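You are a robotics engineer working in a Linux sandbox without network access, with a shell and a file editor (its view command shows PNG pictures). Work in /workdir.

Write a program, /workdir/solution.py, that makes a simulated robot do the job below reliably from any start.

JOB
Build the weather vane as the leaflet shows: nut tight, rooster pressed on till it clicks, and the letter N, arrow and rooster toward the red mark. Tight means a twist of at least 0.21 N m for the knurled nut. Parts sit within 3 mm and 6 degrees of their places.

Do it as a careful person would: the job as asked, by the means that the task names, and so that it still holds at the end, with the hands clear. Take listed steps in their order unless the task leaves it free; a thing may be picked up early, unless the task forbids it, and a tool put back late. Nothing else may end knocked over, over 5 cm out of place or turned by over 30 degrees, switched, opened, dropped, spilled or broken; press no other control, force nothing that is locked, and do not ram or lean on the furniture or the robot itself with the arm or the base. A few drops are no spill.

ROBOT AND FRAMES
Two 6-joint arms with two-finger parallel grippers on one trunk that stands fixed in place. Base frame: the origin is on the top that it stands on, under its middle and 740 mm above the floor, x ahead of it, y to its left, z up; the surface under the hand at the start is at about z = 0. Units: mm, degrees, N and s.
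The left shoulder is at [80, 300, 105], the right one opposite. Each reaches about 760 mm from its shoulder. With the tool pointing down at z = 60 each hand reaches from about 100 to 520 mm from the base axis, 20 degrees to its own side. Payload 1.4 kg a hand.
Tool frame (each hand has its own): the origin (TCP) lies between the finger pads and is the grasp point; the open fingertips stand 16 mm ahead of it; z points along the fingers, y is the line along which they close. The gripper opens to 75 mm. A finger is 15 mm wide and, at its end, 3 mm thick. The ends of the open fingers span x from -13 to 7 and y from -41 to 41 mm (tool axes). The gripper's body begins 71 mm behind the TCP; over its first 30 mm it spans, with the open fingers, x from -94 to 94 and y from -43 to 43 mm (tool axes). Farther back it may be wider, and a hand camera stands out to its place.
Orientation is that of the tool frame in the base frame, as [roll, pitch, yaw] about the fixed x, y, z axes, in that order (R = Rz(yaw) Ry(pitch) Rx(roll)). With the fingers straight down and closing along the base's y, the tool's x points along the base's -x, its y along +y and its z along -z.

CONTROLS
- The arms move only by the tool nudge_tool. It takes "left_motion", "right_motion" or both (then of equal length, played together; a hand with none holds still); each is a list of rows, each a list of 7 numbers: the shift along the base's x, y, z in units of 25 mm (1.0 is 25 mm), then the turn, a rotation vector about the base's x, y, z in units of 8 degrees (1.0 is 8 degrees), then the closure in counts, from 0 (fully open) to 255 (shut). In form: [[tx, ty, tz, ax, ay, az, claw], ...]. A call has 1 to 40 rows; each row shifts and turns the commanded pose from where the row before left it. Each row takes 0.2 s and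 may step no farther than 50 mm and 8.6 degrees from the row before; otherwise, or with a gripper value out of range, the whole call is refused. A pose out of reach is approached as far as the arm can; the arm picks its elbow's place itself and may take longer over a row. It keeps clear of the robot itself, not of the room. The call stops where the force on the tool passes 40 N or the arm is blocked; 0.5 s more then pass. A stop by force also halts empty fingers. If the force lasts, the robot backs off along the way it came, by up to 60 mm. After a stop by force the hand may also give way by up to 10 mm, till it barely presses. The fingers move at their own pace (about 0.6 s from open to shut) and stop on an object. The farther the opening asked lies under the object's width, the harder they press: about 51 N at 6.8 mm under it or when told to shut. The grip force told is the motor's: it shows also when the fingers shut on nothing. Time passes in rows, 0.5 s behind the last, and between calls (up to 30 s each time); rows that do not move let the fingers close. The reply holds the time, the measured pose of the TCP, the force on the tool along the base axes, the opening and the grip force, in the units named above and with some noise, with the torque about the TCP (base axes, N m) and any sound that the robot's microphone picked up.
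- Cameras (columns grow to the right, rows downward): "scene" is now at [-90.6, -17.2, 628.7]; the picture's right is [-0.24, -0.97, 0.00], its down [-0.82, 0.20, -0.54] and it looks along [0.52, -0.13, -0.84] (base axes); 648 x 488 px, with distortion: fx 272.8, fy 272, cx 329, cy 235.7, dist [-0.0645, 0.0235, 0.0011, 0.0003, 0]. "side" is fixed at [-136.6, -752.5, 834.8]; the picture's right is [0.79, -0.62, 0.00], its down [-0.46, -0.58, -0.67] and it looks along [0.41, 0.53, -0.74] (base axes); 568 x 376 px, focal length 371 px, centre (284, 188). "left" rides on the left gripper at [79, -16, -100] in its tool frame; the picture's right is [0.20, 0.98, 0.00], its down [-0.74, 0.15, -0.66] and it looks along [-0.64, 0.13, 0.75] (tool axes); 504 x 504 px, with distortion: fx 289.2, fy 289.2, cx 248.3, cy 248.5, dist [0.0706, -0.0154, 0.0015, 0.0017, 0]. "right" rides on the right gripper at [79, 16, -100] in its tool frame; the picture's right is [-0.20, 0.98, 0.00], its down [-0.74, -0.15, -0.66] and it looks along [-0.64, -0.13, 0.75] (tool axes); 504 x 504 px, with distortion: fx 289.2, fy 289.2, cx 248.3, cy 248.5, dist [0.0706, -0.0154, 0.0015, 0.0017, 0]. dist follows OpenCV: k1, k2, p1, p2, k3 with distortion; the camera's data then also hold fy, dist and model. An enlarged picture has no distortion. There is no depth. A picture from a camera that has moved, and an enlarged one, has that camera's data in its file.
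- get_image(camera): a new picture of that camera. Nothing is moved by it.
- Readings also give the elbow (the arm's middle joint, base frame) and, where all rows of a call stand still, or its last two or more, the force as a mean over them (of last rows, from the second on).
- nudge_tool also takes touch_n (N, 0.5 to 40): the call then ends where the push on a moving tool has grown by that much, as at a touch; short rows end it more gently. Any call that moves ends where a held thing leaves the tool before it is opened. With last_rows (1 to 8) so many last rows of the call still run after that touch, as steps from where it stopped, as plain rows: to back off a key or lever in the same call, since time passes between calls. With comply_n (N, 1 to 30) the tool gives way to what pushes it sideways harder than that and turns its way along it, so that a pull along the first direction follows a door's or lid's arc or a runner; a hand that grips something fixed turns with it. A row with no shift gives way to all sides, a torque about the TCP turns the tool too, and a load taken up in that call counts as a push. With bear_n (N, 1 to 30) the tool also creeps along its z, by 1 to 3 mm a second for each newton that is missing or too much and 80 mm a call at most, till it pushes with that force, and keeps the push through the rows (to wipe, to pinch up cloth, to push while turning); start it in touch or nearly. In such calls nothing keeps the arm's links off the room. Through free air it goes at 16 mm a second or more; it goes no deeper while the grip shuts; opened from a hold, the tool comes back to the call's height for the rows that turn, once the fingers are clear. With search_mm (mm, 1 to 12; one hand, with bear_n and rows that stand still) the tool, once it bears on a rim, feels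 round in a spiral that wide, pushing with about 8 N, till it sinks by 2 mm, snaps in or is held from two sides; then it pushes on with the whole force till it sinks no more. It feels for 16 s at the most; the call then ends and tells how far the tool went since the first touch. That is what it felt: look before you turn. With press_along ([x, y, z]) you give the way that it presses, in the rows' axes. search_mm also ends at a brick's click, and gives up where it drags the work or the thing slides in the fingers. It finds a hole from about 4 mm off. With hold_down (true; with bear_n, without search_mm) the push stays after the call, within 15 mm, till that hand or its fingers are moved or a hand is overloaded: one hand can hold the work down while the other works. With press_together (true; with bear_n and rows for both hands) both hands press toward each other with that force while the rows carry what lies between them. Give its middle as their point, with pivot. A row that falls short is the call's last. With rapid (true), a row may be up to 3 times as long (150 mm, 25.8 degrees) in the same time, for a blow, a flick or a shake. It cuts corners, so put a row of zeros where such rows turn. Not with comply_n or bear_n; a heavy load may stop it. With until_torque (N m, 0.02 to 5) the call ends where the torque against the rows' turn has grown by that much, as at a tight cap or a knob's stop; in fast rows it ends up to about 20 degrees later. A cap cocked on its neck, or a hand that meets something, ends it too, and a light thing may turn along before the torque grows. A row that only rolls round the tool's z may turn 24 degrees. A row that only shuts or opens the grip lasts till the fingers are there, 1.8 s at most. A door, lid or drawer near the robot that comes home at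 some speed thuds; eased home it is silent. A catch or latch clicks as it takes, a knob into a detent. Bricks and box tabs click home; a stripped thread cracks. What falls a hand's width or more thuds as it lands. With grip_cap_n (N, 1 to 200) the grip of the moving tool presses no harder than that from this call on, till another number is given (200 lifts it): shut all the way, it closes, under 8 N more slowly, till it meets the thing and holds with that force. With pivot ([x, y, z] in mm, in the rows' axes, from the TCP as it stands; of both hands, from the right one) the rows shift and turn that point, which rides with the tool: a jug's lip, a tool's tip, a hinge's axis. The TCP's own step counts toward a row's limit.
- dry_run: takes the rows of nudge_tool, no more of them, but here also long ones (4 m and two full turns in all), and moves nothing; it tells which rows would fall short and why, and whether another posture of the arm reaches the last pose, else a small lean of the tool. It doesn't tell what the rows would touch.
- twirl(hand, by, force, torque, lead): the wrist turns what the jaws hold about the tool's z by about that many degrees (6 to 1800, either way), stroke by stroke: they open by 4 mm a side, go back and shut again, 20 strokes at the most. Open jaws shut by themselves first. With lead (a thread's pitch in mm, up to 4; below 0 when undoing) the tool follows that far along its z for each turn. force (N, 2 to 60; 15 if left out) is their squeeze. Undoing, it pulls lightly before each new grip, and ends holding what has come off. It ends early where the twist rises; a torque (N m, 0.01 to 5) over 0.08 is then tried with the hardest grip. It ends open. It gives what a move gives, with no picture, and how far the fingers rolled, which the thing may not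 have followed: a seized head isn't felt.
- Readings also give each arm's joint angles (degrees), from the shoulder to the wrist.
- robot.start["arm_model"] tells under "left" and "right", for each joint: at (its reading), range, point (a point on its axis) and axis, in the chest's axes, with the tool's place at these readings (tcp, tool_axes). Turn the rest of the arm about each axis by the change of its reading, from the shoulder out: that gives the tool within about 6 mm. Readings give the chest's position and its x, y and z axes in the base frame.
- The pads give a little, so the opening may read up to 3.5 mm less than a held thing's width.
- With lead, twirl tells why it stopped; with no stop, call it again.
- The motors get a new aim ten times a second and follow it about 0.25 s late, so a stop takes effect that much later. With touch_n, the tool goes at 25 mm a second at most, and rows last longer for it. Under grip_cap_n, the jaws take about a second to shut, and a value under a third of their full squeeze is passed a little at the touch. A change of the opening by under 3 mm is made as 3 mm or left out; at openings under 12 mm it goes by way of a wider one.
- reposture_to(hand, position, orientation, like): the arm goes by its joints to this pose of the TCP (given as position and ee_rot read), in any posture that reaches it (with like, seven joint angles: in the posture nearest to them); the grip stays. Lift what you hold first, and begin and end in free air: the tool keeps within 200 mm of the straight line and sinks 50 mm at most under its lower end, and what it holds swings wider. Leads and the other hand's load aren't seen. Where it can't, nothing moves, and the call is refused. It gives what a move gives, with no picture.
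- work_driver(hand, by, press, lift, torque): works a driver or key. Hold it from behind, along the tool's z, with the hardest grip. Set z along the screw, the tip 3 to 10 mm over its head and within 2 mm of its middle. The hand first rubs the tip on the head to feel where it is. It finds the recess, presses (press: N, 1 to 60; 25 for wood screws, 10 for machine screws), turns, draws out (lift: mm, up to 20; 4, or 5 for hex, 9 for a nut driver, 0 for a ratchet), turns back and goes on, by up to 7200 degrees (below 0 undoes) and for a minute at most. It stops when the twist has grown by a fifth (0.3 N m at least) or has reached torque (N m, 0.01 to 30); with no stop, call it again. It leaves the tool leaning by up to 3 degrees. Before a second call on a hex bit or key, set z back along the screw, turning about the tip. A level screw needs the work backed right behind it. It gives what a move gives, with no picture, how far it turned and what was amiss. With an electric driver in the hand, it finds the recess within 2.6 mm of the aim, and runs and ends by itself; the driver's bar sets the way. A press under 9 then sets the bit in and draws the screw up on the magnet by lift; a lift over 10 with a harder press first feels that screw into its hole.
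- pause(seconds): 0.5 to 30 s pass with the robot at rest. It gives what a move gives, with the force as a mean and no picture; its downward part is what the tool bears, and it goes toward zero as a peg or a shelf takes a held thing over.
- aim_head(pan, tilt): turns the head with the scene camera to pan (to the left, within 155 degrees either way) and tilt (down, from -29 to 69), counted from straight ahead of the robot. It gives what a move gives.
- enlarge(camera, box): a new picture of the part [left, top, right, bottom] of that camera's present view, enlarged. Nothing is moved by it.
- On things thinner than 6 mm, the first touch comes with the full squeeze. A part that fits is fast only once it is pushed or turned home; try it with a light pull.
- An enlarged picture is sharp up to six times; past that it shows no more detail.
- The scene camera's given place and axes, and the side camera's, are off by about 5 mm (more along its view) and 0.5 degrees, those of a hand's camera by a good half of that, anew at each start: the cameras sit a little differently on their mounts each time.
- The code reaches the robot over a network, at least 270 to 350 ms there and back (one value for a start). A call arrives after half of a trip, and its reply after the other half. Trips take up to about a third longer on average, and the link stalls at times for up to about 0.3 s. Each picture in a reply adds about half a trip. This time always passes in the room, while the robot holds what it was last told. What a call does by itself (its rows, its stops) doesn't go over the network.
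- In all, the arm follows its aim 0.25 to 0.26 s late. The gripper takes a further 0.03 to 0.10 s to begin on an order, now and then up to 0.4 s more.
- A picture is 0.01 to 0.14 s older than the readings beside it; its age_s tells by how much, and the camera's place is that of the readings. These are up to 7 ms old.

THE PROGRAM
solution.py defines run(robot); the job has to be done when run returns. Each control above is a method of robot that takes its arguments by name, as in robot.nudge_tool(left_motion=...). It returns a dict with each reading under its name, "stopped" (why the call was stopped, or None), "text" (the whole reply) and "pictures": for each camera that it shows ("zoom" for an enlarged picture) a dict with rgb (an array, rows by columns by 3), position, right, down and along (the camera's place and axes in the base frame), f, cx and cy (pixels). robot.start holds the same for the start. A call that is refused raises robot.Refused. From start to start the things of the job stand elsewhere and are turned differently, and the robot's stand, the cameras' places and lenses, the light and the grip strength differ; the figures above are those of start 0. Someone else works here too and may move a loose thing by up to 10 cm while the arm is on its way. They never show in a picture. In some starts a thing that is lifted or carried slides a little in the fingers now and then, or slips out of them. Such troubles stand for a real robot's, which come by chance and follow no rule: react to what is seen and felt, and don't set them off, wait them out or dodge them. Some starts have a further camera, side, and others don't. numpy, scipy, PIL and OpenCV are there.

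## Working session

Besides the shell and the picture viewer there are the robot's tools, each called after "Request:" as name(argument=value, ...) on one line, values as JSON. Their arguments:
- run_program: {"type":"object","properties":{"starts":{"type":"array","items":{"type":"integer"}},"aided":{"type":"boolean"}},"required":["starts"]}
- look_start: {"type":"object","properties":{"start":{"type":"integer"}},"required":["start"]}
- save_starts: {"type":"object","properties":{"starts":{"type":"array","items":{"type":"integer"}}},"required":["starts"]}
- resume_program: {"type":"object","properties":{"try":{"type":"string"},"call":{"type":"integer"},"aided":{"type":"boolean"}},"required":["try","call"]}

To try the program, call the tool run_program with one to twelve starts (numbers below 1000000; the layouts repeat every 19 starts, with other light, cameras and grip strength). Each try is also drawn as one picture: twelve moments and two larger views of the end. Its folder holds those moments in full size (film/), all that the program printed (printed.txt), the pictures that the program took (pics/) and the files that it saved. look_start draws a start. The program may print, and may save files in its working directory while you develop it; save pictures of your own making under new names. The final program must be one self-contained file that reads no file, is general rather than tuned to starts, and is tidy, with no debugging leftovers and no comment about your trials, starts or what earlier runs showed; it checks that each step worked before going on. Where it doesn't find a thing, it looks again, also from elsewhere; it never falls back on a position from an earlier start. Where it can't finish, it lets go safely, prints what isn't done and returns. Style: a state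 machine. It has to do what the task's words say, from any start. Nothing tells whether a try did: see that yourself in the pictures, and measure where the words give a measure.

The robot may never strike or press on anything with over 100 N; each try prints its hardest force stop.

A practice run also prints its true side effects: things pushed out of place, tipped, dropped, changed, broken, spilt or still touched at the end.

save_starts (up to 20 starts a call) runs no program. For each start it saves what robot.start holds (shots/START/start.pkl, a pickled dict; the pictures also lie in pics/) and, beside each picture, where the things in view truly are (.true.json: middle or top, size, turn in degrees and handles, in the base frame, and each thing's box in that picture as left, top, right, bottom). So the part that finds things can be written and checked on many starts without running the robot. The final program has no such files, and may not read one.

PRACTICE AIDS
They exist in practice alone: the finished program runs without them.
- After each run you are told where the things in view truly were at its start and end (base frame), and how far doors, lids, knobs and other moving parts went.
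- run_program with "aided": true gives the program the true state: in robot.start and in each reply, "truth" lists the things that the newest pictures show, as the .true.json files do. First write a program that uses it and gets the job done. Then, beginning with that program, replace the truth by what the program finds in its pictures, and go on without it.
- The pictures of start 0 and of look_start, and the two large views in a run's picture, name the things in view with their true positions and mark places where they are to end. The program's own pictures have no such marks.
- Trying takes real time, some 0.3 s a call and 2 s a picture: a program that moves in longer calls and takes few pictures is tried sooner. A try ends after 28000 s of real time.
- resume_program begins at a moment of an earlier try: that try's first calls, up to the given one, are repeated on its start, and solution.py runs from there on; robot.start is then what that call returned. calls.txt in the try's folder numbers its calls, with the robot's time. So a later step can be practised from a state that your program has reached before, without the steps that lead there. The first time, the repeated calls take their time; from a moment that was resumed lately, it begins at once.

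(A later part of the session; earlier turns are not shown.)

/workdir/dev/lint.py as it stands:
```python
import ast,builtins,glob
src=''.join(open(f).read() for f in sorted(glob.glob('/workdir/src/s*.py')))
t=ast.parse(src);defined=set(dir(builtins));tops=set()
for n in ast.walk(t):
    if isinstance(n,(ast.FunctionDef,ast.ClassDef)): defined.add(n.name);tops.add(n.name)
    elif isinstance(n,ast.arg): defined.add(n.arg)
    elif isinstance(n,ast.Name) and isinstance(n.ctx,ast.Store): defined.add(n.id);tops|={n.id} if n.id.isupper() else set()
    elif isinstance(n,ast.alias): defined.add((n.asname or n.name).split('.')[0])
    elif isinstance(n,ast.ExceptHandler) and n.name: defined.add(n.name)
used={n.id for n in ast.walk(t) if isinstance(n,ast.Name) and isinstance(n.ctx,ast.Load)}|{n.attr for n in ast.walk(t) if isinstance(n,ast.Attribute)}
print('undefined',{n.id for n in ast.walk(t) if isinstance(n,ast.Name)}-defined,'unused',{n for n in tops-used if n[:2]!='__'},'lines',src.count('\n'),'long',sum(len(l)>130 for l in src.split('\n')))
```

```bash
cd /workdir && ls && cat dev/final.sh && wc -l src/*.py && cat src/s65_turn.py
```

```text
dev
kl.sh
last.sh
log.txt
mont.py
pics
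runs
sh.sh
shots
solution.py
src
src_bak10
src_bak11
src_bak12
src_bak8
src_bak9
start0
v
#!/bin/bash
cd /workdir && cat src/s*.py > solution.py && python3 -c "import ast,sys;ast.parse(open('solution.py').read())" && python3 -c "import time;t=time.time();import solution;print('import %.1fs'%(time.time()-t))"; rm -rf __pycache__
    19 src/s00_head.py
   168 src/s10_geom.py
   240 src/s20_shape.py
   128 src/s25_parts.py
   236 src/s30_vision.py
   131 src/s32_detect.py
   229 src/s35_belief.py
   151 src/s40_plan.py
   212 src/s50_rig.py
   444 src/s55_grips.py
   168 src/s58_search.py
   174 src/s59_hunt.py
   270 src/s60_skills.py
   225 src/s65_turn.py
   302 src/s70_job.py
  3097 total
# ---------------------------------------------------------------- tightening the nut

NUT_SEAT, NUT_PITCH = 135.7, 1.25
NUT_HOLDS = holds("nut", heights(9), [0], range(14, 54, 4), [12], 30.7, 14, 30)
TIGHT = 0.38  # N m beyond the arm's friction


def heading_on_base(rig, thing):
    return heading(inverse(rig.things["base"].pose()) @ thing.pose())


def plan_strokes(rig):
    """The arm, the hold and the ends of the longest arc through which a hand can turn the nut."""
    mast, turns = rig.things["mast"], np.arange(0, 360, 5)
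    solids = rig.solids(mast, rig.things["nut"], rig.things["small ball"])
    best, most = None, 0
    for arm, hold in itertools.product(rig.arms.values(), NUT_HOLDS):
        low, high = (about(mast.pose() @ shift(z=z), turns, hold.tool) for z in (NUT_SEAT, NUT_SEAT + 8))
        clear = Space(arm.hand, round(hold.opening), solids).clearance(backward(arm.hand, low))
        good = (np.minimum(arm.room(low), arm.room(high)) > 5) & (clear > 8)
        length = -5
        for k in range(2 * len(turns)):
            length = length + 5 if good[k % len(turns)] else -5
            if length >= 40 and (worth := min(length, 130) - 40 * hold.cost) > most:
                spare = max(length - 110, 0) / 2
                best, most = (arm, hold, 5 * k - spare, 5 * k - length + spare), worth
    if best is None:
        raise Trouble("no hand can turn the nut")
    return best


class Wrench:
    """A hand that turns the nut clockwise, stroke by stroke, from the first angle to the last."""

    def __init__(self, rig):
        self.rig, self.nut, self.mast = rig, rig.things["nut"], rig.things["mast"]
        self.arm, self.hold, self.first, self.last = plan_strokes(rig)
        self.friction = [0.05]

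    def height(self):
        return self.nut.relative()[2, 3]

    def arc(self, *angles):
        return about(self.mast.pose() @ shift(z=self.height()), np.linspace(angles[0], angles[-1], 16), self.hold.tool)

    def angle(self):
        middle = (self.first + self.last) / 2
        return middle + wrap(heading(inverse(self.mast.pose()) @ self.arm.pose() @ inverse(self.hold.tool)) - middle)

    def look(self):
        self.rig.unsettle(self.mast)
        self.nut.put(self.mast, shift(z=self.height()), (0.4, 0.4, 1.5, 1, 1, 1), MAST_TIP - NUT_SEAT)
        doubts = {self.mast: None, self.rig.things["small ball"]: None, self.nut: ASKEW}
        return self.nut in look(self.rig, self.rig.cameras[self.arm.hand], doubts, self.nut.points(), 30)

    def come(self):
        middle = (self.first + self.last) / 2
        park(self.rig, self.rig.other(self.arm))
        self.rig.travel(self.arm, self.arc(middle)[0] @ shift(z=-35), self.hold.opening)
        if not self.look():
            self.nut.lost = True
            raise Trouble("the nut is not to be seen on the mast")
        self.rig.glide(self.arm, self.arc(middle)[0], mm=10)

    def open_at(self, angle):
        self.rig.grip(self.arm, self.hold.opening)
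        self.rig.glide(self.arm, *self.arc(self.angle(), angle), mm=30, degrees=8)

    def shut(self, force):
        self.rig.grip(self.arm, 0, grip_cap_n=force)
        if abs(self.arm.gap - self.hold.width + 1) > 4:
            self.rig.grip(self.arm, self.hold.opening)
            raise Trouble("the fingers missed the nut")

    def stroke(self, sink):
        """One light stroke that bears down a little; tells whether the nut resisted."""
        self.shut(30)
        poses = [shift(z=-sink * min(k / 5, 1)) @ where for k, where in enumerate(self.arc(self.first, self.last))]
        stopped = self.rig.push(self.arm, *poses, degrees=7, until_torque=0.15)["stopped"]
        self.nut.anchor = shift(z=NUT_PITCH * (self.angle() - self.first) / 360) @ self.nut.anchor
        if not stopped:
            self.friction.append(self.arm.torque[2])
        return bool(stopped)

    def pull(self):
        """Turns on in small steps with the hardest grip; returns the greatest twist that the nut took."""
        self.rig.settle(self.arm, self.arc(self.first)[0], 1)
        self.shut(200)
        friction, most = max(np.median(self.friction), 0), 0
        for angle in np.arange(self.first - 3, self.last, -3):
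            self.rig.play(self.arm, [self.arm.reading_for(self.arc(angle)[0])] * 3)
            most = max(most, self.arm.torque[2] - friction)
            if most > TIGHT or self.arm.torque[2] - friction < most - 0.12:
                break
        self.rig.relax(self.arm)
        return most

    def square_up(self):
        """Eases the whole vane back through the play of the mast in its socket, until the cross lies square to the base."""
        rig, cross = self.rig, self.rig.things["cross"]
        doubts = {self.mast.parent: None, cross: SWUNG / 3, **dict.fromkeys(borne(rig, cross))}
        for _ in range(4):
            rig.belief.loosen("mast", SWUNG / 4)
            for camera in (head_on(rig, cross.pose()[:3, 3]), rig.cameras[self.arm.hand]):
                look(rig, camera, doubts)
            if abs(off := heading_on_base(rig, cross)) < 0.7:
                return
            rig.settle(self.arm, self.arc(self.angle())[0])
            self.shut(30)
            rig.push(self.arm, *self.arc(self.angle(), self.angle() - np.clip(off, -6, 6)), degrees=1)
            self.mast.anchor = self.mast.anchor @ spin(-off)
            rig.grip(self.arm, self.hold.opening)

    def leave(self):
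        self.rig.glide(self.arm, self.arm.pose() @ shift(z=-35), mm=10)


def tighten(rig):
    """Screws the nut down; tells whether it came tight, and whether it turned without ever being held by the thread."""
    wrench, pulls = Wrench(rig), [0]
    wrench.come()
    resisted, stops = False, 0
    for turned in np.arange(0, 10 * 360, wrench.first - wrench.last):
        wrench.open_at(wrench.first)
        if resisted or turned % 500 < wrench.first - wrench.last:
            wrench.look()
        if resisted and wrench.height() < NUT_SEAT + 1.8:
            pulls.append(wrench.pull())
            resisted = pulls[-1] > 0.15
        else:
            resisted = wrench.stroke(2.5 if wrench.height() > PARTS["nut"].seat[2, 3] - 1 else 0.8)
        stops += resisted
        if tight := max(pulls) > (TIGHT if len(pulls) < 4 else 0.27):
            break
    wrench.open_at((wrench.first + wrench.last) / 2)
    wrench.square_up()
    wrench.leave()
    return tight, stops < 3


# ---------------------------------------------------------------- pressing the rooster on and turning the arrow

LEVERS = {"arrow": [(180, 88, 21), (0, 102, 21)], "cross": [(bearing, 85, 8) for bearing in QUARTERS]}  # bearing, radius, height


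def press(rig, arm):
    """Presses the held part straight down, ever harder, until it clicks; the joints' aims lead so that it stays upright."""
    start, force = backward(arm.hand, arm.aim), 0
    lead = give(arm.hand, start, arm.load.relative()[:3, 3])
    while not rig.clicked and force < 30 and joint_room(arm.hand, start + lead * force) > -3:
        rig.play(arm, [forward(arm.hand, start + lead * (force + more)) for more in (0.75, 1.5, 1.5, 1.5)])
        force += 1.5


@functools.lru_cache
def prods(name, way):
    """Tool poses, in the frame of the arrow or the cross, at which the shut fingertips touch it to turn it this way (1 or -1)."""
    riders = [solid.at(part.seat) for part in PARTS.values() if part.host == name for solid in SHAPES[part.name].solids]
    balls, found = hand_balls("right", 0), []
    for (bearing, radius, z), slant, tilt in itertools.product(LEVERS[name], range(-90, 91, 30), (25, 35, 45, 57, 70)):
        tool = spin(bearing) @ tool_pose((radius, 0, z), 90 * way + slant, tilt) @ shift(z=-14)
        tools = about(np.eye(4), -way * np.arange(0, 12, 0.2), tool)
        centres = place_balls(tools[:, :3, 3], tools[:, :3, :3], balls)[..., :3]
        apart, spare = (np.min([solid.distance(centres) for solid in solids], 0) - balls[:, 3]
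                        for solids in (SHAPES[name].solids, riders))
        touch = np.argmax(apart.min(1) > 0)
        if touch and apart[touch, balls[:, 2] < -40].min() > 6 and spare[touch].min() > 3.6:
            found.append(tools[touch])
    return np.array(found)


def plan_swing(rig, thing, angle):
    """The arm and the tool poses of the push that turns a thing farthest toward this angle."""
    way = np.sign(angle)
    turning = [other for other in rig.things.values() if thing in other.bearers()]
    angles = np.r_[-12 * way, -6 * way, np.linspace(0, angle, int(abs(angle) / 6) + 2)]
    where, still = thing.pose(), rig.solids(*turning)
    rooms = [still + [solid.at(where @ spin(turn) @ inverse(where)) for other in turning for solid in other.solids()]
             for turn in angles[2:]]
    poses = about(where, angles, prods(thing.name, way)[:, None])
    best, most = (None, None), 0
    for arm in rig.arms.values():
        slack = np.minimum.accumulate(arm.room(poses), 1)[:, 2:]
        bounds = np.where(slack > 4, np.abs(angles[2:]) + np.minimum(slack, 20), 0)
        for k in np.argsort(-bounds.max(1)):
            if bounds[k].max() <= most:
                break
            joints, clear = backward(arm.hand, poses[k]), np.inf
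            for n in np.flatnonzero(bounds[k]):
                clear = min(clear, Space(arm.hand, 0, still).clearance(joints[n + 2])[0],
                            3 * Space(arm.hand, 0, rooms[n]).clearance(joints[n])[0])
                if clear < 12:
                    break
                if n and (worth := bounds[k, n] - max(30 - clear, 0)) > most:
                    best, most = (arm, poses[k, :n + 3]), worth
    return best


def swing(rig, thing, wanted, slack):
    """Turns the arrow on its pin, or the cross within its play, until its heading on the base is the wanted one."""
    for _ in range(10):
        off = wrap(wanted - heading_on_base(rig, thing))
        if abs(off) < slack:
            return
        arm, poses = plan_swing(rig, thing, off)
        if arm is None and thing.name == "arrow":
            arm, poses = plan_swing(rig, thing, off - 360 * np.sign(off))
        if arm is None:
            raise Trouble(f"no hand reaches the {thing.name}")
        park(rig, rig.other(arm))
        tools = inverse(thing.pose()) @ poses
        rig.travel(arm, poses[0], 0)
        look(rig, rig.cameras[arm.hand], around(rig, thing.parent, thing, SWUNG), thing.points())
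        before = thing.pose()
        rig.settle(arm, before @ tools[1], 1)
        rig.push(arm, *before @ tools[2:], mm=6, degrees=3.5)
        turned = heading(inverse(before) @ arm.pose() @ inverse(tools[2]))
        thing.put(thing.parent, thing.relative() @ spin(turned), (0.5, 0.5, 0.3, 1, 1, 4), thing.entry)
        rig.unsettle(thing.parent)
        rig.glide(arm, about(thing.pose(), [-10 * np.sign(off)], inverse(thing.pose()) @ arm.pose())[0], mm=10)
        if not confirm(rig, thing, [rig.cameras[arm.hand]]):
            raise Trouble(f"the {thing.name} is not to be seen on the mast")
    raise Trouble(f"the {thing.name} does not stay at its heading")
```

```bash
cd /workdir && cat src/s70_job.py
```

```text
# ---------------------------------------------------------------- the job

DITHER = np.array([(0, 0), (0, 0), (1.5, 0), (-1.5, 0), (0, 1.5), (0, -1.5)])
MOST_TRIES = 14  # for one step of the leaflet; then the part is put away
MOST_HITCHES = 4  # with one hold; then the part is put down
MOST_REPAIRS = 5  # of steps that had been done
MOST_TIME = 4500  # s


class Job:
    """The state machine: each state does one step, checks it, and returns the next state."""

    def __init__(self, robot):
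        self.rig, self.todo = Rig(robot), list(PARTS.values())
        self.home = self.survey  # where to go on after a setback
        self.tries, self.shunned, self.hitches, self.repairs = 0, [], 0, 0
        self.leg = self.origin = self.cameras = self.spot = None
        for name, slot in SLOTS.items():
            self.rig.things[name].put(self.rig.things["holder"], slot, IN_SLOT, PARTS[name].entry)

    def run(self, state):
        while state:
            try:
                state = state()
            except (Trouble, self.rig.robot.Refused) as trouble:
                print(f"{state.__name__}: {trouble}")
                self.tries += 1
                state = None if state in (self.give_up, self.finish) else self.recover

    @property
    def part(self):
        return self.todo[0]

    @property
    def thing(self):
        return self.rig.things[self.part.name]

    def goal(self):
        """The part's place; the arrow may go on at any heading."""
        part = self.part
        turns = {turn: abs(wrap(turn)) / 180 for turn in ANY_TURN} if part.name == "arrow" else dict.fromkeys(part.same, 0)
        return Berth(self.rig.things[part.host], part.seat, part.entry, turns, True)

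    def way(self):
        return Way(self.rig, self.part, self.shunned)

    def seated(self, part):
        thing = self.rig.things[part.name]
        if thing.parent is not self.rig.things[part.host]:
            return False
        if part.name == "rooster":
            return self.rig.clicked
        off = inverse(part.seat) @ thing.relative()
        aside, above = 5 if part.host == "mast" else 3, 6 if part.name == "nut" else 3
        return norm(off[:2, 3]) < aside and off[2, 3] < above and lean(off) < 6

    def begin_step(self):
        self.tries, self.shunned, self.leg, self.home = 0, [], None, self.choose

    def remember_place(self):
        """Notes where the part at hand is, in case it gets lost."""
        thing = self.thing
        self.spot = thing.pose()[:3, 3]
        self.origin = None if isinstance(thing.parent, Arm) else Berth(thing.parent, thing.relative(), thing.entry, {0: 0})

    def wake(self):
        for arm in self.rig.arms.values():
            yaw = bearing_of(arm.read[:3, 3] - SHOULDER[arm.hand])
            raised = tool_pose((*arm.read[:2, 3] - 20 * rz(yaw)[:2, 0], 270), yaw, 35)
            self.rig.glide(arm, shift(z=20) @ arm.pose(), raised)
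        return self.survey

    def survey(self):
        rig = self.rig
        search(rig, [rig.things[name] for name in PATTERNS])
        calibrate(rig)
        for part in PARTS.values():
            if rig.things[part.name].lost:
                hunt(rig, part, rig.things["base"].pose()[:3, 3], [])
        self.begin_step()
        return self.choose

    def choose(self):
        """Decides what the part at hand needs next."""
        if self.tries > MOST_TRIES or self.repairs > MOST_REPAIRS or self.rig.time > MOST_TIME:
            return self.give_up
        if not self.thing.known():
            return self.find
        if self.seated(self.part):
            return {"nut": self.tighten, "rooster": self.point}.get(self.part.name, self.review)
        self.tries += 1
        arrow_on = self.rig.things["arrow"].parent is self.rig.things["mast"] and self.part.name != "arrow"
        return self.offer_arrow if arrow_on and not isinstance(self.thing.parent, Arm) else self.pick

    def find(self):
        """Looks for a lost part in the berths near where it was lost, and then all over the table."""
        rig, thing, holder = self.rig, self.thing, self.rig.things["holder"]
        leg = self.leg or Leg()
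        cameras = [rig.cameras[leg.arm.hand]] if leg.arm else []
        berths = [(berth, turn) for berth, turn in ((leg.berth, leg.turn), (self.origin, 0))
                  if berth and berth.host and norm((berth.pose()[:3, 3] - self.spot)[:2]) < 30]
        if thing.parent is holder:
            holder.lost, holder.hint = True, 1
            search(rig, [holder], cameras)
        for berth, turn in berths:
            berth.receive(thing, turn)
            if confirm(rig, thing, []):
                return self.choose
        hunt(rig, self.part, self.spot, cameras)
        return self.choose

    def offer_arrow(self):
        """Turns the arrow to where the part can best be brought to its place."""
        arrow, least, best = self.rig.things["arrow"], np.inf, 0
        anchor, way = arrow.anchor, self.way()
        for turn in sorted(range(-180, 180, 15), key=abs):
            arrow.anchor, effort = anchor @ spin(turn), (turn != 0) * 0.5 + abs(turn) / 200
            if (cost := way.first_leg(self.goal(), least - effort).cost + effort) < least:
                least, best = cost, turn
        arrow.anchor = anchor
        swing(self.rig, arrow, heading_on_base(self.rig, arrow) + best, 3.5)
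        return self.pick

    def pick(self):
        rig, thing = self.rig, self.thing
        in_hand = isinstance(thing.parent, Arm)
        self.remember_place()
        if not (leg := self.way().next_leg(self.goal())):
            if thing.parent is None:
                return self.shove
            thing.lost = not in_hand
            raise Trouble(f"no hand can bring the {thing.name} to its place")
        self.leg = leg
        if not in_hand:
            park(rig, rig.other(leg.arm))
        reach_for(rig, thing, self.leg)
        take(rig, thing, self.leg)
        self.hitches = 0
        return self.carry

    def shove(self):
        """Pushes a part that no hand can take toward open ground, and looks for it there."""
        rig = self.rig
        if not (plan := plan_shove(rig, self.thing)):
            self.thing.forget()
            raise Trouble(f"no hand can get at the {self.part.name}")
        self.leg, push = plan
        arm = self.leg.arm
        park(rig, rig.other(arm))
        reach_for(rig, self.thing, self.leg)
        self.spot = self.thing.points().mean(0) + push
        self.thing.forget()
        rig.glide(arm, shift(*push) @ arm.pose(), mm=5, touch_n=20)
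        rig.glide(arm, arm.pose() @ STANDOFF, mm=10)
        return self.choose

    def carry(self):
        """Takes the part over its berth or, where this hold does not serve for that, over a resting place."""
        rig, arm = self.rig, self.leg.arm
        wanted = [self.leg.berth] if self.hitches < 2 and self.tries <= MOST_TRIES else []
        berths = itertools.chain(wanted, resting_places(rig, self.part), lying_places(rig, self.part))
        if self.hitches > MOST_HITCHES or not look_at_load(rig, arm) or not self.hitches and at_fingertips(self.leg):
            return self.put_down
        if not (leg := plan_placing(rig, self.leg, berths)):
            return self.put_down
        self.leg = leg
        park(rig, rig.other(arm))
        rig.travel(arm, goal_of(self.leg, self.leg.berth.entry + HOVER))
        if self.leg.berth.aloft:
            return self.choose
        self.cameras = watch(rig, self.leg) if self.leg.berth.host else [rig.cameras[arm.hand]]
        return self.insert if self.leg.berth.host else self.set_down

    def put_down(self):
        """A part that hangs askew, or that this hold takes nowhere, is put down as it is, to be taken anew."""
        self.shunned.append(self.leg)
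        go_over_open_table(self.rig, self.leg.arm)
        self.spot = self.thing.pose()[:3, 3]
        put_down(self.rig, self.leg.arm)
        return self.choose

    def set_down(self):
        look_at_load(self.rig, self.leg.arm)
        self.rig.settle(self.leg.arm, goal_of(self.leg, 6))
        lower(self.rig, self.leg)
        return self.release

    def insert(self):
        """Lines the part up and lowers it until it is seen to have gone in."""
        rig, leg, berth = self.rig, self.leg, self.leg.berth
        clicks = berth.host.name == "arrow"
        rig.clicked &= not clicks
        for aside in near_side(leg) + DITHER:
            line_up(rig, leg, self.cameras, berth.entry + 4, aside)
            lower(rig, leg, aside)
            inspect(rig, leg, self.cameras)
            if clicks and rig.clicked or norm(offset(leg)[:2]) < 5 and offset(leg)[2] < berth.deep_enough(leg.hold):
                return self.click if clicks else self.release
            rig.relax(leg.arm)
            lift_clear(rig, leg.arm, berth, 7)
        if self.thing.shape.sphere:
            self.hitches = MOST_HITCHES  # its bore is not where it seemed to be
        raise Trouble(f"the {self.part.name} does not go in")

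    def click(self):
        press(self.rig, self.leg.arm)
        if not self.rig.clicked:
            raise Trouble("the rooster did not click")
        return self.release

    def release(self):
        self.spot, self.home = self.thing.pose()[:3, 3], self.check
        let_go(self.rig, self.leg)
        return self.check

    def check(self):
        self.home = self.choose
        if not confirm(self.rig, self.thing, self.cameras):
            self.thing.forget()
            raise Trouble(f"the {self.thing.name} is not where it was put")
        return self.choose

    def tighten(self):
        """The nut takes the thread only with its chamfered end first, so one that runs free is taken off and turned over."""
        tight, free = tighten(self.rig)
        if tight:
            return self.review
        if free:
            self.thing.pass_to(self.thing.parent, self.part.ends[1])
        self.begin_step()
        self.repairs += 2
        raise Trouble("the nut does not come tight")

    def point(self):
        """Turns the arrow and the cross to the red mark, and makes sure that they stay there when the hands have left."""
        rig, arrow, cross = self.rig, self.thing.parent, self.rig.things["cross"]
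        self.thing.put(arrow, self.part.seat, np.full(6, 0.4), self.part.entry)
        for thing, slack in ((arrow, 1.8), (cross, 1.3), (arrow, 1.8)):
            swing(rig, thing, 0, slack)
        self.finish()
        for thing, slack in ((arrow, 3.2), (cross, 1.6)):
            if not confirm(rig, thing, []) or abs(heading_on_base(rig, thing)) > slack:
                raise Trouble(f"the {thing.name} does not point to the red mark")
        return self.review

    def review(self):
        """After a thud, and at the end: a letter that no longer stands on the cross is put back before anything else."""
        rig = self.rig
        if rig.thudded or len(self.todo) == 1:
            self.finish()
            for letter in borne(rig, rig.things["cross"]):
                if not (there := confirm(rig, letter, [])) or not self.seated(PARTS[letter.name]):
                    self.todo.insert(0, PARTS[letter.name])
                    self.begin_step()
                    self.remember_place()
                    self.repairs += 1
                    if not there:
                        letter.forget()
                    raise Trouble(f"the {letter.name} has come off its seat")
            rig.thudded = False
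        self.todo.pop(0)
        self.begin_step()
        return self.choose if self.todo else self.finish

    def finish(self):
        for arm in self.rig.arms.values():
            park(self.rig, arm)

    def recover(self):
        """Gets the arms out of any push, and goes on with what they still hold."""
        if self.tries > MOST_TRIES + 4:
            return self.give_up
        for arm in self.rig.arms.values():
            if arm.load and not arm.holding():
                self.spot = arm.load.pose()[:3, 3]
                arm.load.forget()
                arm.load = None
            self.rig.relax(arm)
        if not self.leg:
            return self.home
        self.shunned.append(self.leg)
        self.hitches += 1
        if not self.leg.arm.load:
            return self.home
        if self.rig.clicked and self.part.name == "rooster":
            return self.release
        for berth in filter(None, (self.origin, self.leg.berth)):
            lift_clear(self.rig, self.leg.arm, berth)
        return self.carry

    def give_up(self):
        print("Not done:", ", ".join(part.name for part in self.todo))
        for arm in self.rig.arms.values():
            if arm.load:
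                go_over_open_table(self.rig, arm)
                put_down(self.rig, arm)
        return self.finish


def run(robot):
    job = Job(robot)
    job.run(job.wake)
```

```bash
cd /workdir && cat src/s35_belief.py | sed -n 1,140p && grep -n "def confirm" -A32 src/s60_skills.py && grep -n '"nut"' src/s25_parts.py
```

```text
# ---------------------------------------------------------------- what is believed about the robot and the things

class Belief:
    """Jointly Gaussian knowledge of named groups of six numbers (mm and degrees)."""

    def __init__(self):
        self.mean, self.covariance, self.places, self.used = np.zeros(0), np.zeros((0, 0)), {}, set()

    def __getitem__(self, name):
        self.used.add(name)
        return self.mean[self.places[name]]

    def fade(self, name, share, spread):
        """Keeps only a share of what is known about a group; the rest is drawn anew with this spread."""
        if name not in self.places:
            self.places[name] = slice(len(self.mean), len(self.mean) + 6)
            self.mean, self.covariance = np.pad(self.mean, (0, 6)), np.pad(self.covariance, (0, 6))
        place = self.places[name]
        self.mean[place] *= share
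        self.covariance[place] *= share
        self.covariance[:, place] *= share
        self.loosen(name, np.multiply(spread, np.sqrt(1 - share ** 2)))

    def loosen(self, name, spread, axes=np.eye(3)):
        """Adds this spread, along and about the given axes, to a group."""
        root = np.kron(np.eye(2), axes) * spread
        self.covariance[self.places[name], self.places[name]] += root @ root.T

    def slopes(self, function):
        """The pose that the function gives, and how it changes with each number."""
        self.used = set()
        value, slopes = function(), np.zeros((6, len(self.mean)))
        for k in [k for name in self.used for k in range(len(self.mean))[self.places[name]]]:
            self.mean[k] += 1e-3
            other = function()
            self.mean[k] -= 1e-3
            turn = other[:3, :3] @ value[:3, :3].T
            slopes[:, k] = np.r_[other[:3, 3] - value[:3, 3], turn[[2, 0, 1], [1, 2, 0]] / DEG] * 1e3
        return value, slopes

    def expect(self, function):
        value, slopes = self.slopes(function)
        return value, slopes @ self.covariance @ slopes.T

    def redefine(self, name, slopes):
        """The group now stands for the deviation of another quantity, which has these slopes."""
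        change = np.eye(len(self.mean))
        change[self.places[name]] = slopes
        self.covariance = change @ self.covariance @ change.T
        self.mean[self.places[name]] = 0

    def learn(self, function, seen, information, pull=np.zeros(6), noise=np.zeros((6, 6))):
        """Takes in that the function's pose was seen at this pose, with this information and remaining pull."""
        before = self.mean.copy()
        for _ in range(4):
            value, slopes = self.slopes(function)
            off = difference(value, seen) + slopes @ (before - self.mean)
            link = self.covariance @ slopes.T
            gain = link @ np.linalg.inv(np.eye(6) + information @ (slopes @ link + noise))
            step = before + gain @ (pull - information @ off) - self.mean
            self.mean += step
            if np.abs(step).max() < 0.7:
                break
        self.covariance -= gain @ information @ link.T
        self.covariance = (self.covariance + self.covariance.T) / 2


ON_TABLE = np.array([8, 8, 0.2, 0.15, 0.15, 4])


class Thing:
    """A thing whose pose is believed relative to its parent: the table (None), another thing or an arm."""

    def __init__(self, belief, name):
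        self.belief, self.name, self.shape = belief, name, SHAPES[name]
        self.evidence = 0  # edge points that pictures have shown, less those that they have failed to show
        self.forget()

    def put(self, parent, anchor, spread, entry=0):
        """The thing is at the anchor, give or take the spread in its parent's axes, and comes free when lifted by entry."""
        self.parent, self.anchor, self.entry, self.lost = parent, anchor, entry, False
        self.belief.fade(self.name, 0, 0)
        self.belief.loosen(self.name, spread, anchor[:3, :3].T)

    def forget(self):
        self.put(None, shift(z=-2000), ON_TABLE)
        self.lost, self.hint = True, 0

    def suspect(self, where, hint):
        """A lost thing is kept where most speaks for it, so that the arms avoid that place and look at it."""
        if hint > self.hint:
            self.anchor, self.hint = where, hint

    def known(self):
        return not any(bearer.lost for bearer in self.bearers())

    def relative(self):
        return self.anchor @ twist(self.belief[self.name])

    def pose(self):
        return self.parent.pose() @ self.relative() if self.parent else self.relative()

    def pass_to(self, parent, symmetry=np.eye(4)):
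        """Changes the parent, or the choice among frames in which the thing looks the same, and keeps what is known."""
        def relative():
            return (inverse(parent.pose()) @ self.pose() if parent else self.pose()) @ symmetry

        anchor = relative()
        self.belief.redefine(self.name, self.belief.slopes(lambda: inverse(anchor) @ relative())[1])
        self.parent, self.anchor = parent, anchor

    def bearers(self):
        """The things that this one rests on, from below, and then itself."""
        return (self.parent.bearers() if isinstance(self.parent, Thing) else []) + [self]

    def points(self):
        return carry(self.pose(), self.shape.hull())

    def solids(self):
        where = self.pose()
        return [solid.at(where) for solid in self.shape.solids]


class Arm:
    """An arm's readings, and the errors that lie between them and where its tool and camera truly are."""
    DRIFT = (1.2, 1.2, 1.2, 0.25, 0.25, 0.25)

    def __init__(self, belief, hand, reply):
        self.belief, self.hand, self.claw = belief, hand, 0
        self.load, self.grasp = None, 0  # what the hand holds, and the gap at which it took it
        self.update(reply)
        self.looked, self.aim = self.joints, self.read
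        self.forget_errors()

    def forget_errors(self):
        for name, spread in (("joints", (1.5, 1.5, 1.5, 2, 2.5, 2.5)), ("foot", (4, 2.5, 3, 0.5, 0.7, 0.5)),
                             ("flange", (2.5, 2.5, 4, 0.3, 0.3, 0.3)), ("drift", self.DRIFT)):
            self.belief.fade((self.hand, name), 0, spread)

    def update(self, reply):
257:def confirm(rig, thing, cameras):
258-    """Whether a part is seen where it has been put: by these cameras, or else from other places."""
259-    def others():
260-        yield head_on(rig, thing.pose()[:3, 3])
261-        for arm in rig.arms.values():
262-            park(rig, rig.other(arm))
263-            yield from views_of(rig, arm, thing.points(), (-40, 35, 200), (40, 35, 200))
264-
265-    doubt = np.maximum(ASKEW, LOOSE.get(thing.name, 0)) if thing.parent else NUDGED + TIPPY.get(thing.name, 0)
266-    doubts, thing.evidence = around(rig, thing.parent, thing, doubt), 0
267-    return any(thing in look(rig, camera, doubts, thing.points(), 20, 0.6) and thing.evidence > 0
268-               for camera in itertools.chain(cameras, others()))
269-
270-
122:    "nut": Shape(1, True).lathe([(15.35, 0), (15.35, 14)], BRASS).bore(4.2, 14, BRASS, 1.1),
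```

```bash
cd /workdir && ls runs | tail -26 | tr '\n' ' '; d=$(ls -d runs/053*182* 2>/dev/null | head -1); echo $d; grep -n -i "tighten\|stroke\|height" $d/log.txt | head -40 | cut -c1-200
```

```text
052_start181 052_start182 053_start164 053_start182 053_start183 053_start184 053_start185 053_start186 053_start187 053_start188 053_start189 053_start190 053_start191 053_start192 054_start171 054_start172 054_start174 054_start175 054_start176 054_start177 054_start178 054_start181 054_start184 054_start186 054_start189 054_start191 runs/053_start182
2714:== tighten nut call 1272 t2091 real4431
2715:PLAN strokes right 34 (172.5, 62.5)
2998:!! TROUBLE tighten nut call 1484 Trouble('the nut does not come tight')
3003:== tighten nut call 1486 t2612 real5889
3004:PLAN strokes right 38 (172.5, 62.5)
3287:!! TROUBLE tighten nut call 1696 Trouble('the nut does not come tight')
3292:== tighten nut call 1698 t3132 real7134
3293:PLAN strokes right 38 (172.5, 62.5)
3571:!! TROUBLE tighten nut call 1905 Trouble('the nut does not come tight')
3576:== tighten nut call 1907 t3646 real8507
3577:PLAN strokes right 46 (175.0, 65.0)
3860:!! TROUBLE tighten nut call 2119 Trouble('the nut does not come tight')
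3865:== tighten nut call 2121 t4164 real9874
3866:PLAN strokes right 46 (175.0, 65.0)
4150:!! TROUBLE tighten nut call 2334 Trouble('the nut does not come tight')
4155:== tighten nut call 2336 t4683 real11082
4156:PLAN strokes right 38 (172.5, 62.5)
4433:!! TROUBLE tighten nut call 2543 Trouble('the nut does not come tight')
4438:== tighten nut call 2545 t5194 real12505
4439:PLAN strokes right 38 (172.5, 62.5)
4713:!! TROUBLE tighten nut call 2750 Trouble('the nut does not come tight')
4718:== tighten nut call 2752 t5709 real13924
4719:PLAN strokes right 38 (172.5, 62.5)
5001:!! TROUBLE tighten nut call 2961 Trouble('the nut does not come tight')
5006:== tighten nut call 2963 t6226 real15490
5007:PLAN strokes right 34 (172.5, 62.5)
5290:!! TROUBLE tighten nut call 3173 Trouble('the nut does not come tight')
5295:== tighten nut call 3175 t6744 real16638
5296:PLAN strokes right 34 (172.5, 62.5)
5580:!! TROUBLE tighten nut call 3387 Trouble('the nut does not come tight')
5585:== tighten nut call 3389 t7265 real17734
5586:PLAN strokes right 34 (172.5, 62.5)
5864:!! TROUBLE tighten nut call 3598 Trouble('the nut does not come tight')
5869: File "/workdir/src/s70_job.py", line 220, in tighten
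5870: tighten(self.rig)
5872: File "/workdir/src/s65_turn.py", line 136, in tighten
```

```bash
cd /workdir && sed -n 2700,2760p runs/053_start182/log.txt | cut -c1-220; grep -n "nut" runs/053_start182/log.txt | sed -n '/^27[2-9][0-9]\|^2[89][0-9][0-9]/p' | head -24 | cut -c1-200
```

```text
OFF nut [ 1.3 -0.27 -2.44 -0.13 0.09 -0.92] grip [-1.48 -0.19 2.14 -0.37 -0.24 0.22]
== release nut call 1268 t2085 real4416
#1269 t2088.0 r n1 d[ 0.6 0.2 -0. -0.1 -0.2 -0. ] c255 -> p[331.2, -145.9, 226.6] F[1.1, 1.6, -0.8] M[0.0, 0.01, 0.0] gap29.7/52 
#1270 t2089.2 r n1 d[0. 0. 0. 0. 0. 0.] c110 -> p[331.9, -145.7, 227.0] F[0.45, 0.35, -0.34] M[-0.02, -0.01, -0.01] gap42.8/0 
#1271 t2091.2 r n6 d[-15.5 -8.5 30.2 -0. -0. 0. ] c110 -> p[318.1, -152.3, 258.4] F[-0.3, 0.0, -1.3] M[0.02, -0.01, 0.01] gap42.8/0 
== check nut call 1271 t2091 real4429
 @1272 mast found 0.74 n42 off[-0. 0.2 -0.3 0.1 -0.1 -0.3] sd[0.3 1.1 1.2 0.4 2. 0.3] cpu0.1
 @1272 mast found 0.76 n42 off[-0.4 -0.2 -0.5 0.2 -0. -0.5] sd[3. 3.2 3.2 0.9 2.5 0.9] cpu0.0
 @1272 cross found 0.81 n117 off[ 0.1 -0.3 0.5 -0.1 0.2 -0.1] sd[0.2 0.8 1.2 0.2 0.2 0.2] cpu0.0
 @1272 small ball found 0.57 n132 off[ 0.1 -3. 3.6 -1.1 1.3 -0.5] sd[0.2 0.7 1.2 0.5 3. 0.4] cpu0.0
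 @1272 nut found 0.17 n183 off[ 0.2 0.8 0.1 -3.6 -0.3 2.5] sd[0.6 0.9 1.3 1.3 3.2 1.2] cpu0.0
 @1272 nut found 0.89 n182 off[ 1.1 -5.7 -0.4 -0.3 1.7 -0.3] sd[1.3 4. 1.7 3.3 5.9 3.3] cpu0.1
SEAT nut [-0.61 -0.2 -5.88 -0.07 -0.05 1.53] mast 1.8 cross 1.2
== choose nut call 1272 t2091 real4431
== tighten nut call 1272 t2091 real4431
PLAN strokes right 34 (172.5, 62.5)
#1273 t2097.3 l n17 d[-10.2 488.2 -36.3 1. 1. 100.2] c0 -> p[252.8, 454.1, 287.4] F[-0.1, -0.2, 1.6] M[-0.01, 0.0, 0.02] gap75.0/0 
#1274 t2098.8 r n3 d[-6.2 -3.5 12.1 -0. -0. 0. ] c110 -> p[310.7, -157.0, 269.2] F[-1.0, -0.1, -1.7] M[-0.01, -0.07, 0.01] gap42.8/0 
#1275 t2100.4 r n4 d[ 4. 1.6 -17.7 2.4 -3. -1.3] c103 -> p[313.7, -155.9, 252.0] F[0.9, 0.8, 0.9] M[-0.02, 0.01, -0.01] gap45.9/0 
 @1276 mast found 0.85 n49 off[ 0.6 -0.9 0.6 -0.5 0.1 0.3] sd[0.6 0.8 1.1 0.7 2.1 0.9] cpu0.1
 @1276 small ball found 0.90 n90 off[-0.1 -0.1 0.9 0.2 -0.1 0. ] sd[0.4 0.5 1.2 0.6 3.1 1. ] cpu0.0
 @1276 nut found 0.87 n181 off[-0.6 -0.3 -0.1 0.5 -0.2 -0.4] sd[0.5 1.5 1.1 1.1 2.3 1.2] cpu0.1
NUT look True [ 0.41 0.1 135.69] Mz -0.01
#1277 t2103.1 r n6 d[ 16.3 9.1 -29.4 0.7 -0.4 -0.4] c103 -> p[331.2, -145.9, 222.7] F[0.0, -0.5, 0.9] M[-0.05, 0.04, -0.01] gap45.9/0 
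#1278 t2104.1 r n1 d[0. 0. 0. 0. 0. 0.] c103 -> p[331.2, -145.9, 222.6] F[-0.13, -0.33, 0.84] M[0.01, 0.02, 0.0] gap45.9/0 
#1279 t2106.8 r n9 d[ 8.4 -6.6 -2.6 -3.9 -3.7 54.1] c103 -> p[339.3, -152.5, 219.5] F[-3.5, 0.3, -2.9] M[-0.04, -0.04, -0.05] gap45.9/0 
 @1280 mast found 0.83 n47 off[-0.6 -1.2 0.8 0.2 0.1 0.3] sd[1.7 1.5 1.8 0.8 2.3 1. ] cpu0.1
 @1280 small ball found 0.94 n87 off[ 0.6 0. 1.3 0.2 -0.2 -0. ] sd[0.4 0.7 1.8 0.8 3.2 0.9] cpu0.1
 @1280 nut found 0.84 n180 off[-0.5 0.1 -1.1 0.1 0. 0.3] sd[0.5 1.5 1.2 1.2 2.5 1.2] cpu0.1
NUT look True [ 0.23 0.32 135.68] Mz -0.05
#1281 t2109.4 r n1 d[0. 0. 0. 0. 0. 0.] c255 {'grip_cap_n': 30} -> p[338.7, -152.3, 219.4] F[-0.07, 0.05, 0.3] M[-0.03, 0.03, 0.02] gap29.4/30 
#1282 t2113.8 r n18 d[ -8.4 15.7 -4.3 6.3 8.9 -109.7] c255 {'until_torque': 0.15} -> p[331.0, -137.2, 215.8] F[-1.8, -0.2, 1.6] M[-0.06, 0.0, 0.05] gap29.4/30 
#1283 t2115.0 r n1 d[0. 0. 0. 0. 0. 0.] c103 -> p[331.5, -137.5, 215.4] F[-1.38, -1.38, -0.97] M[0.0, -0.03, -0.01] gap44.5/0 
#1284 t2119.0 r n16 d[ 9.1 -14. 3.3 -6.2 -8.5 109.5] c103 -> p[340.1, -151.4, 218.8] F[-3.1, 0.2, -2.2] M[-0.04, -0.01, -0.04] gap44.5/0 
#1285 t2120.6 r n1 d[0. 0. 0. 0. 0. 0.] c255 {'grip_cap_n': 30} -> p[339.8, -151.2, 218.6] F[-1.1, 0.19, 0.14] M[-0.01, -0.03, 0.02] gap30.0/31 
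#1286 t2125.0 r n18 d[ -9.5 14.7 -3.3 6.4 8.5 -109.6] c255 {'until_torque': 0.15} -> p[329.9, -136.5, 215.5] F[0.1, -2.5, -0.7] M[-0.03, -0.03, 0.02] gap30.0/30 
#1287 t2126.2 r n1 d[0. 0. 0. 0. 0. 0.] c103 -> p[329.9, -136.6, 215.5] F[0.06, -0.18, -0.13] M[0.02, 0.02, 0.0] gap45.1/0 
#1288 t2130.2 r n16 d[ 10.7 -14.9 2.8 -6.6 -8.6 109.6] c103 -> p[341.2, -151.2, 218.3] F[-2.8, 1.0, -2.8] M[-0.01, -0.04, -0.04] gap45.1/0 
#1289 t2131.8 r n1 d[0. 0. 0. 0. 0. 0.] c255 {'grip_cap_n': 30} -> p[340.1, -151.1, 218.4] F[-0.71, 0.23, 0.34] M[0.01, 0.04, 0.02] gap30.5/31 
#1290 t2136.1 r n18 d[ -9.5 14.7 -3.3 6.4 8.5 -109.6] c255 {'until_torque': 0.15} -> p[331.5, -137.5, 215.2] F[-1.6, -1.6, 1.0] M[-0.01, 0.06, 0.0] gap30.2/30 
#1291 t2137.3 r n1 d[0. 0. 0. 0. 0. 0.] c103 -> p[331.3, -136.6, 215.1] F[-1.38, -1.8, -1.15] M[-0.05, -0.01, 0.05] gap44.2/0 
#1292 t2141.3 r n16 d[ 9.3 -14.9 2.8 -6.7 -8.4 109.5] c103 -> p[341.0, -152.0, 217.2] F[-2.0, -0.1, -1.6] M[-0.01, -0.01, -0.03] gap44.2/0 
#1293 t2143.1 r n1 d[0. 0. 0. 0. 0. 0.] c255 {'grip_cap_n': 30} -> p[339.7, -151.2, 217.9] F[-0.78, -0.1, 0.61] M[0.0, 0.0, -0.03] gap29.7/30 
#1294 t2147.5 r n18 d[ -9.5 14.7 -3.3 6.4 8.5 -109.6] c255 {'until_torque': 0.15} -> p[332.1, -137.5, 215.1] F[-0.2, 0.4, 3.1] M[-0.02, 0.02, 0.05] gap29.7/31 
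#1295 t2148.7 r n1 d[0. 0. 0. 0. 0. 0.] c103 -> p[332.1, -137.3, 214.8] F[0.03, -0.61, 0.91] M[-0.02, -0.01, 0.02] gap44.5/0 
#1296 t2152.7 r n16 d[ 8.5 -14.2 2.7 -6.5 -8.3 109.5] c103 -> p[340.6, -150.9, 217.9] F[-3.5, 0.2, -2.8] M[0.01, -0.05, -0.07] gap44.5/0 
#1297 t2154.3 r n1 d[0. 0. 0. 0. 0. 0.] c255 {'grip_cap_n': 30} -> p[338.9, -151.3, 217.1] F[-0.58, 0.32, 0.45] M[0.02, -0.04, -0.02] gap30.2/30 
#1298 t2158.7 r n18 d[ -9.5 14.7 -3.3 6.4 8.5 -109.6] c255 {'until_torque': 0.15} -> p[329.6, -136.0, 213.1] F[-0.3, 0.2, -0.5] M[0.06, 0.01, 0.01] gap30.2/30 
#1299 t2159.9 r n1 d[0. 0. 0. 0. 0. 0.] c103 -> p[330.9, -136.5, 213.5] F[-0.32, -0.41, 0.11] M[-0.03, 0.0, 0.05] gap45.1/0 
#1300 t2164.0 r n16 d[ 9.7 -15. 3.6 -6.3 -8.8 109.8] c103 -> p[341.3, -152.0, 218.1] F[1.4, 1.6, 0.2] M[-0.04, 0.01, -0.04] gap45.1/0 
 @1301 mast found 0.82 n51 off[-0.4 -0.6 0.8 -0. 0. -0. ] sd[0.7 0.8 1.4 0.8 2.5 0.9] cpu0.1
 @1301 small ball found 0.95 n86 off[ 0.3 -0.1 0.6 0.2 0.2 -0.1] sd[0.4 0.4 1.4 0.8 3.4 1. ] cpu0.0
 @1301 nut found 0.81 n181 off[ 0.2 2.4 -0.9 0.1 0.1 0.4] sd[0.5 1.5 1.1 1.2 2.7 1.2] cpu0.1
NUT look True [ 0.01 0.07 136.15] Mz -0.04
#1302 t2166.4 r n1 d[0. 0. 0. 0. 0. 0.] c255 {'grip_cap_n': 30} -> p[340.0, -151.9, 217.4] F[-0.17, 0.11, 0.67] M[-0.01, -0.03, -0.05] gap30.2/30 
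#1303 t2170.8 r n18 d[ -9.4 15.1 -1. 6.3 8.3 -109.4] c255 {'until_torque': 0.15} -> p[329.3, -136.6, 215.6] F[-1.0, -1.1, -0.6] M[0.01, -0.01, 0.02] gap30.2/30 
#1304 t2172.0 r n1 d[0. 0. 0. 0. 0. 0.] c103 -> p[329.6, -136.4, 215.9] F[-1.28, -1.26, -1.82] M[0.02, 0.05, 0.02] gap44.2/0 
#1305 t2176.0 r n16 d[ 11.2 -14.5 3. -6.6 -8.7 109.1] c103 -> p[342.8, -151.0, 218.9] F[2.6, -0.6, 2.8] M[0.02, 0.02, 0.02] gap44.2/0 
#1306 t2177.6 r n1 d[0. 0. 0. 0. 0. 0.] c255 {'grip_cap_n': 30} -> p[340.8, -150.7, 218.2] F[-0.23, 0.04, 0.33] M[-0.01, -0.02, -0.02] gap29.7/30 
#1307 t2182.0 r n18 d[ -9.6 14.5 -3.2 6.4 8.3 -109.6] c255 {'until_torque': 0.15} -> p[331.6, -136.8, 215.7] F[-2.7, -2.0, -0.8] M[-0.01, -0.02, 0.01] gap29.7/31 
#1308 t2183.2 r n1 d[0. 0. 0. 0. 0. 0.] c103 -> p[332.5, -136.7, 215.4] F[0.97, 0.5, 0.67] M[0.03, 0.01, -0.01] gap44.5/0 
2721: @1276 nut found 0.87 n181 off[-0.6 -0.3 -0.1 0.5 -0.2 -0.4] sd[0.5 1.5 1.1 1.1 2.3 1.2] cpu0.1
2728: @1280 nut found 0.84 n180 off[-0.5 0.1 -1.1 0.1 0. 0.3] sd[0.5 1.5 1.2 1.2 2.5 1.2] cpu0.1
2752: @1301 nut found 0.81 n181 off[ 0.2 2.4 -0.9 0.1 0.1 0.4] sd[0.5 1.5 1.1 1.2 2.7 1.2] cpu0.1
2776: @1322 nut found 0.86 n180 off[-0.1 2. -0.8 0.1 0. 0.2] sd[0.5 1.5 1.1 1.2 2.9 1.3] cpu0.1
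2796: @1339 nut found 0.82 n180 off[-0.2 1.4 -0.4 -0.1 0.1 0.2] sd[0.5 1.5 1. 1.2 2.8 1.3] cpu0.1
2820: @1360 nut found 0.85 n181 off[-0.5 1.9 -0.3 -0.1 0.1 0.2] sd[0.5 1.5 1. 1.2 3. 1.3] cpu0.1
2840: @1377 nut found 0.88 n179 off[-1. 1.5 -0.7 -0.3 0. 0.4] sd[0.5 1.5 1. 1.2 3.1 1.3] cpu0.1
2864: @1398 nut found 0.84 n181 off[ 0.8 1.9 -0.9 -0.5 -0.2 -0.3] sd[0.5 1.5 1.1 1.2 2.9 1.3] cpu0.1
2884: @1415 nut found 0.84 n180 off[-0.1 1.6 -0.6 0. 0. 0.2] sd[0.5 1.5 1. 1.2 3. 1.3] cpu0.1
2908: @1436 nut found 0.83 n180 off[-0.7 1.8 -0.8 -0.5 0.1 0.1] sd[0.5 1.5 1. 1.2 3.2 1.3] cpu0.1
2998:!! TROUBLE tighten nut call 1484 Trouble('the nut does not come tight')
2999:== recover nut call 1484 t2610 real5887
```

```bash
cd /workdir && bash dev/final.sh && python3 dev/lint.py; wc solution.py; cmp solution.py v/solution_054.py && echo same; grep -n -i "open(\|import \|start[0-9]\|trial\|debug\|TODO\b" solution.py | grep -v "self.todo" | head -20
```

```text
import 1.2s
undefined set() unused set() lines 3097 long 0
  3097  19499 157761 solution.py
same
2:import contextlib
3:import copy
4:import functools
5:import itertools
7:import cv2
8:import numpy as np
9:from scipy.spatial.transform import Rotation
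758:        trials, pace = [], max(2, size / 25)
765:            trials.append((score * (1 - 0.01 * np.dot(shares, shares)), moved(guess, gain @ across @ step)))
766:        trials.sort(key=lambda trial: -trial[0])
768:        return [(where, reach) for _, where in trials[:2] + [(0, self.expected)]]
```

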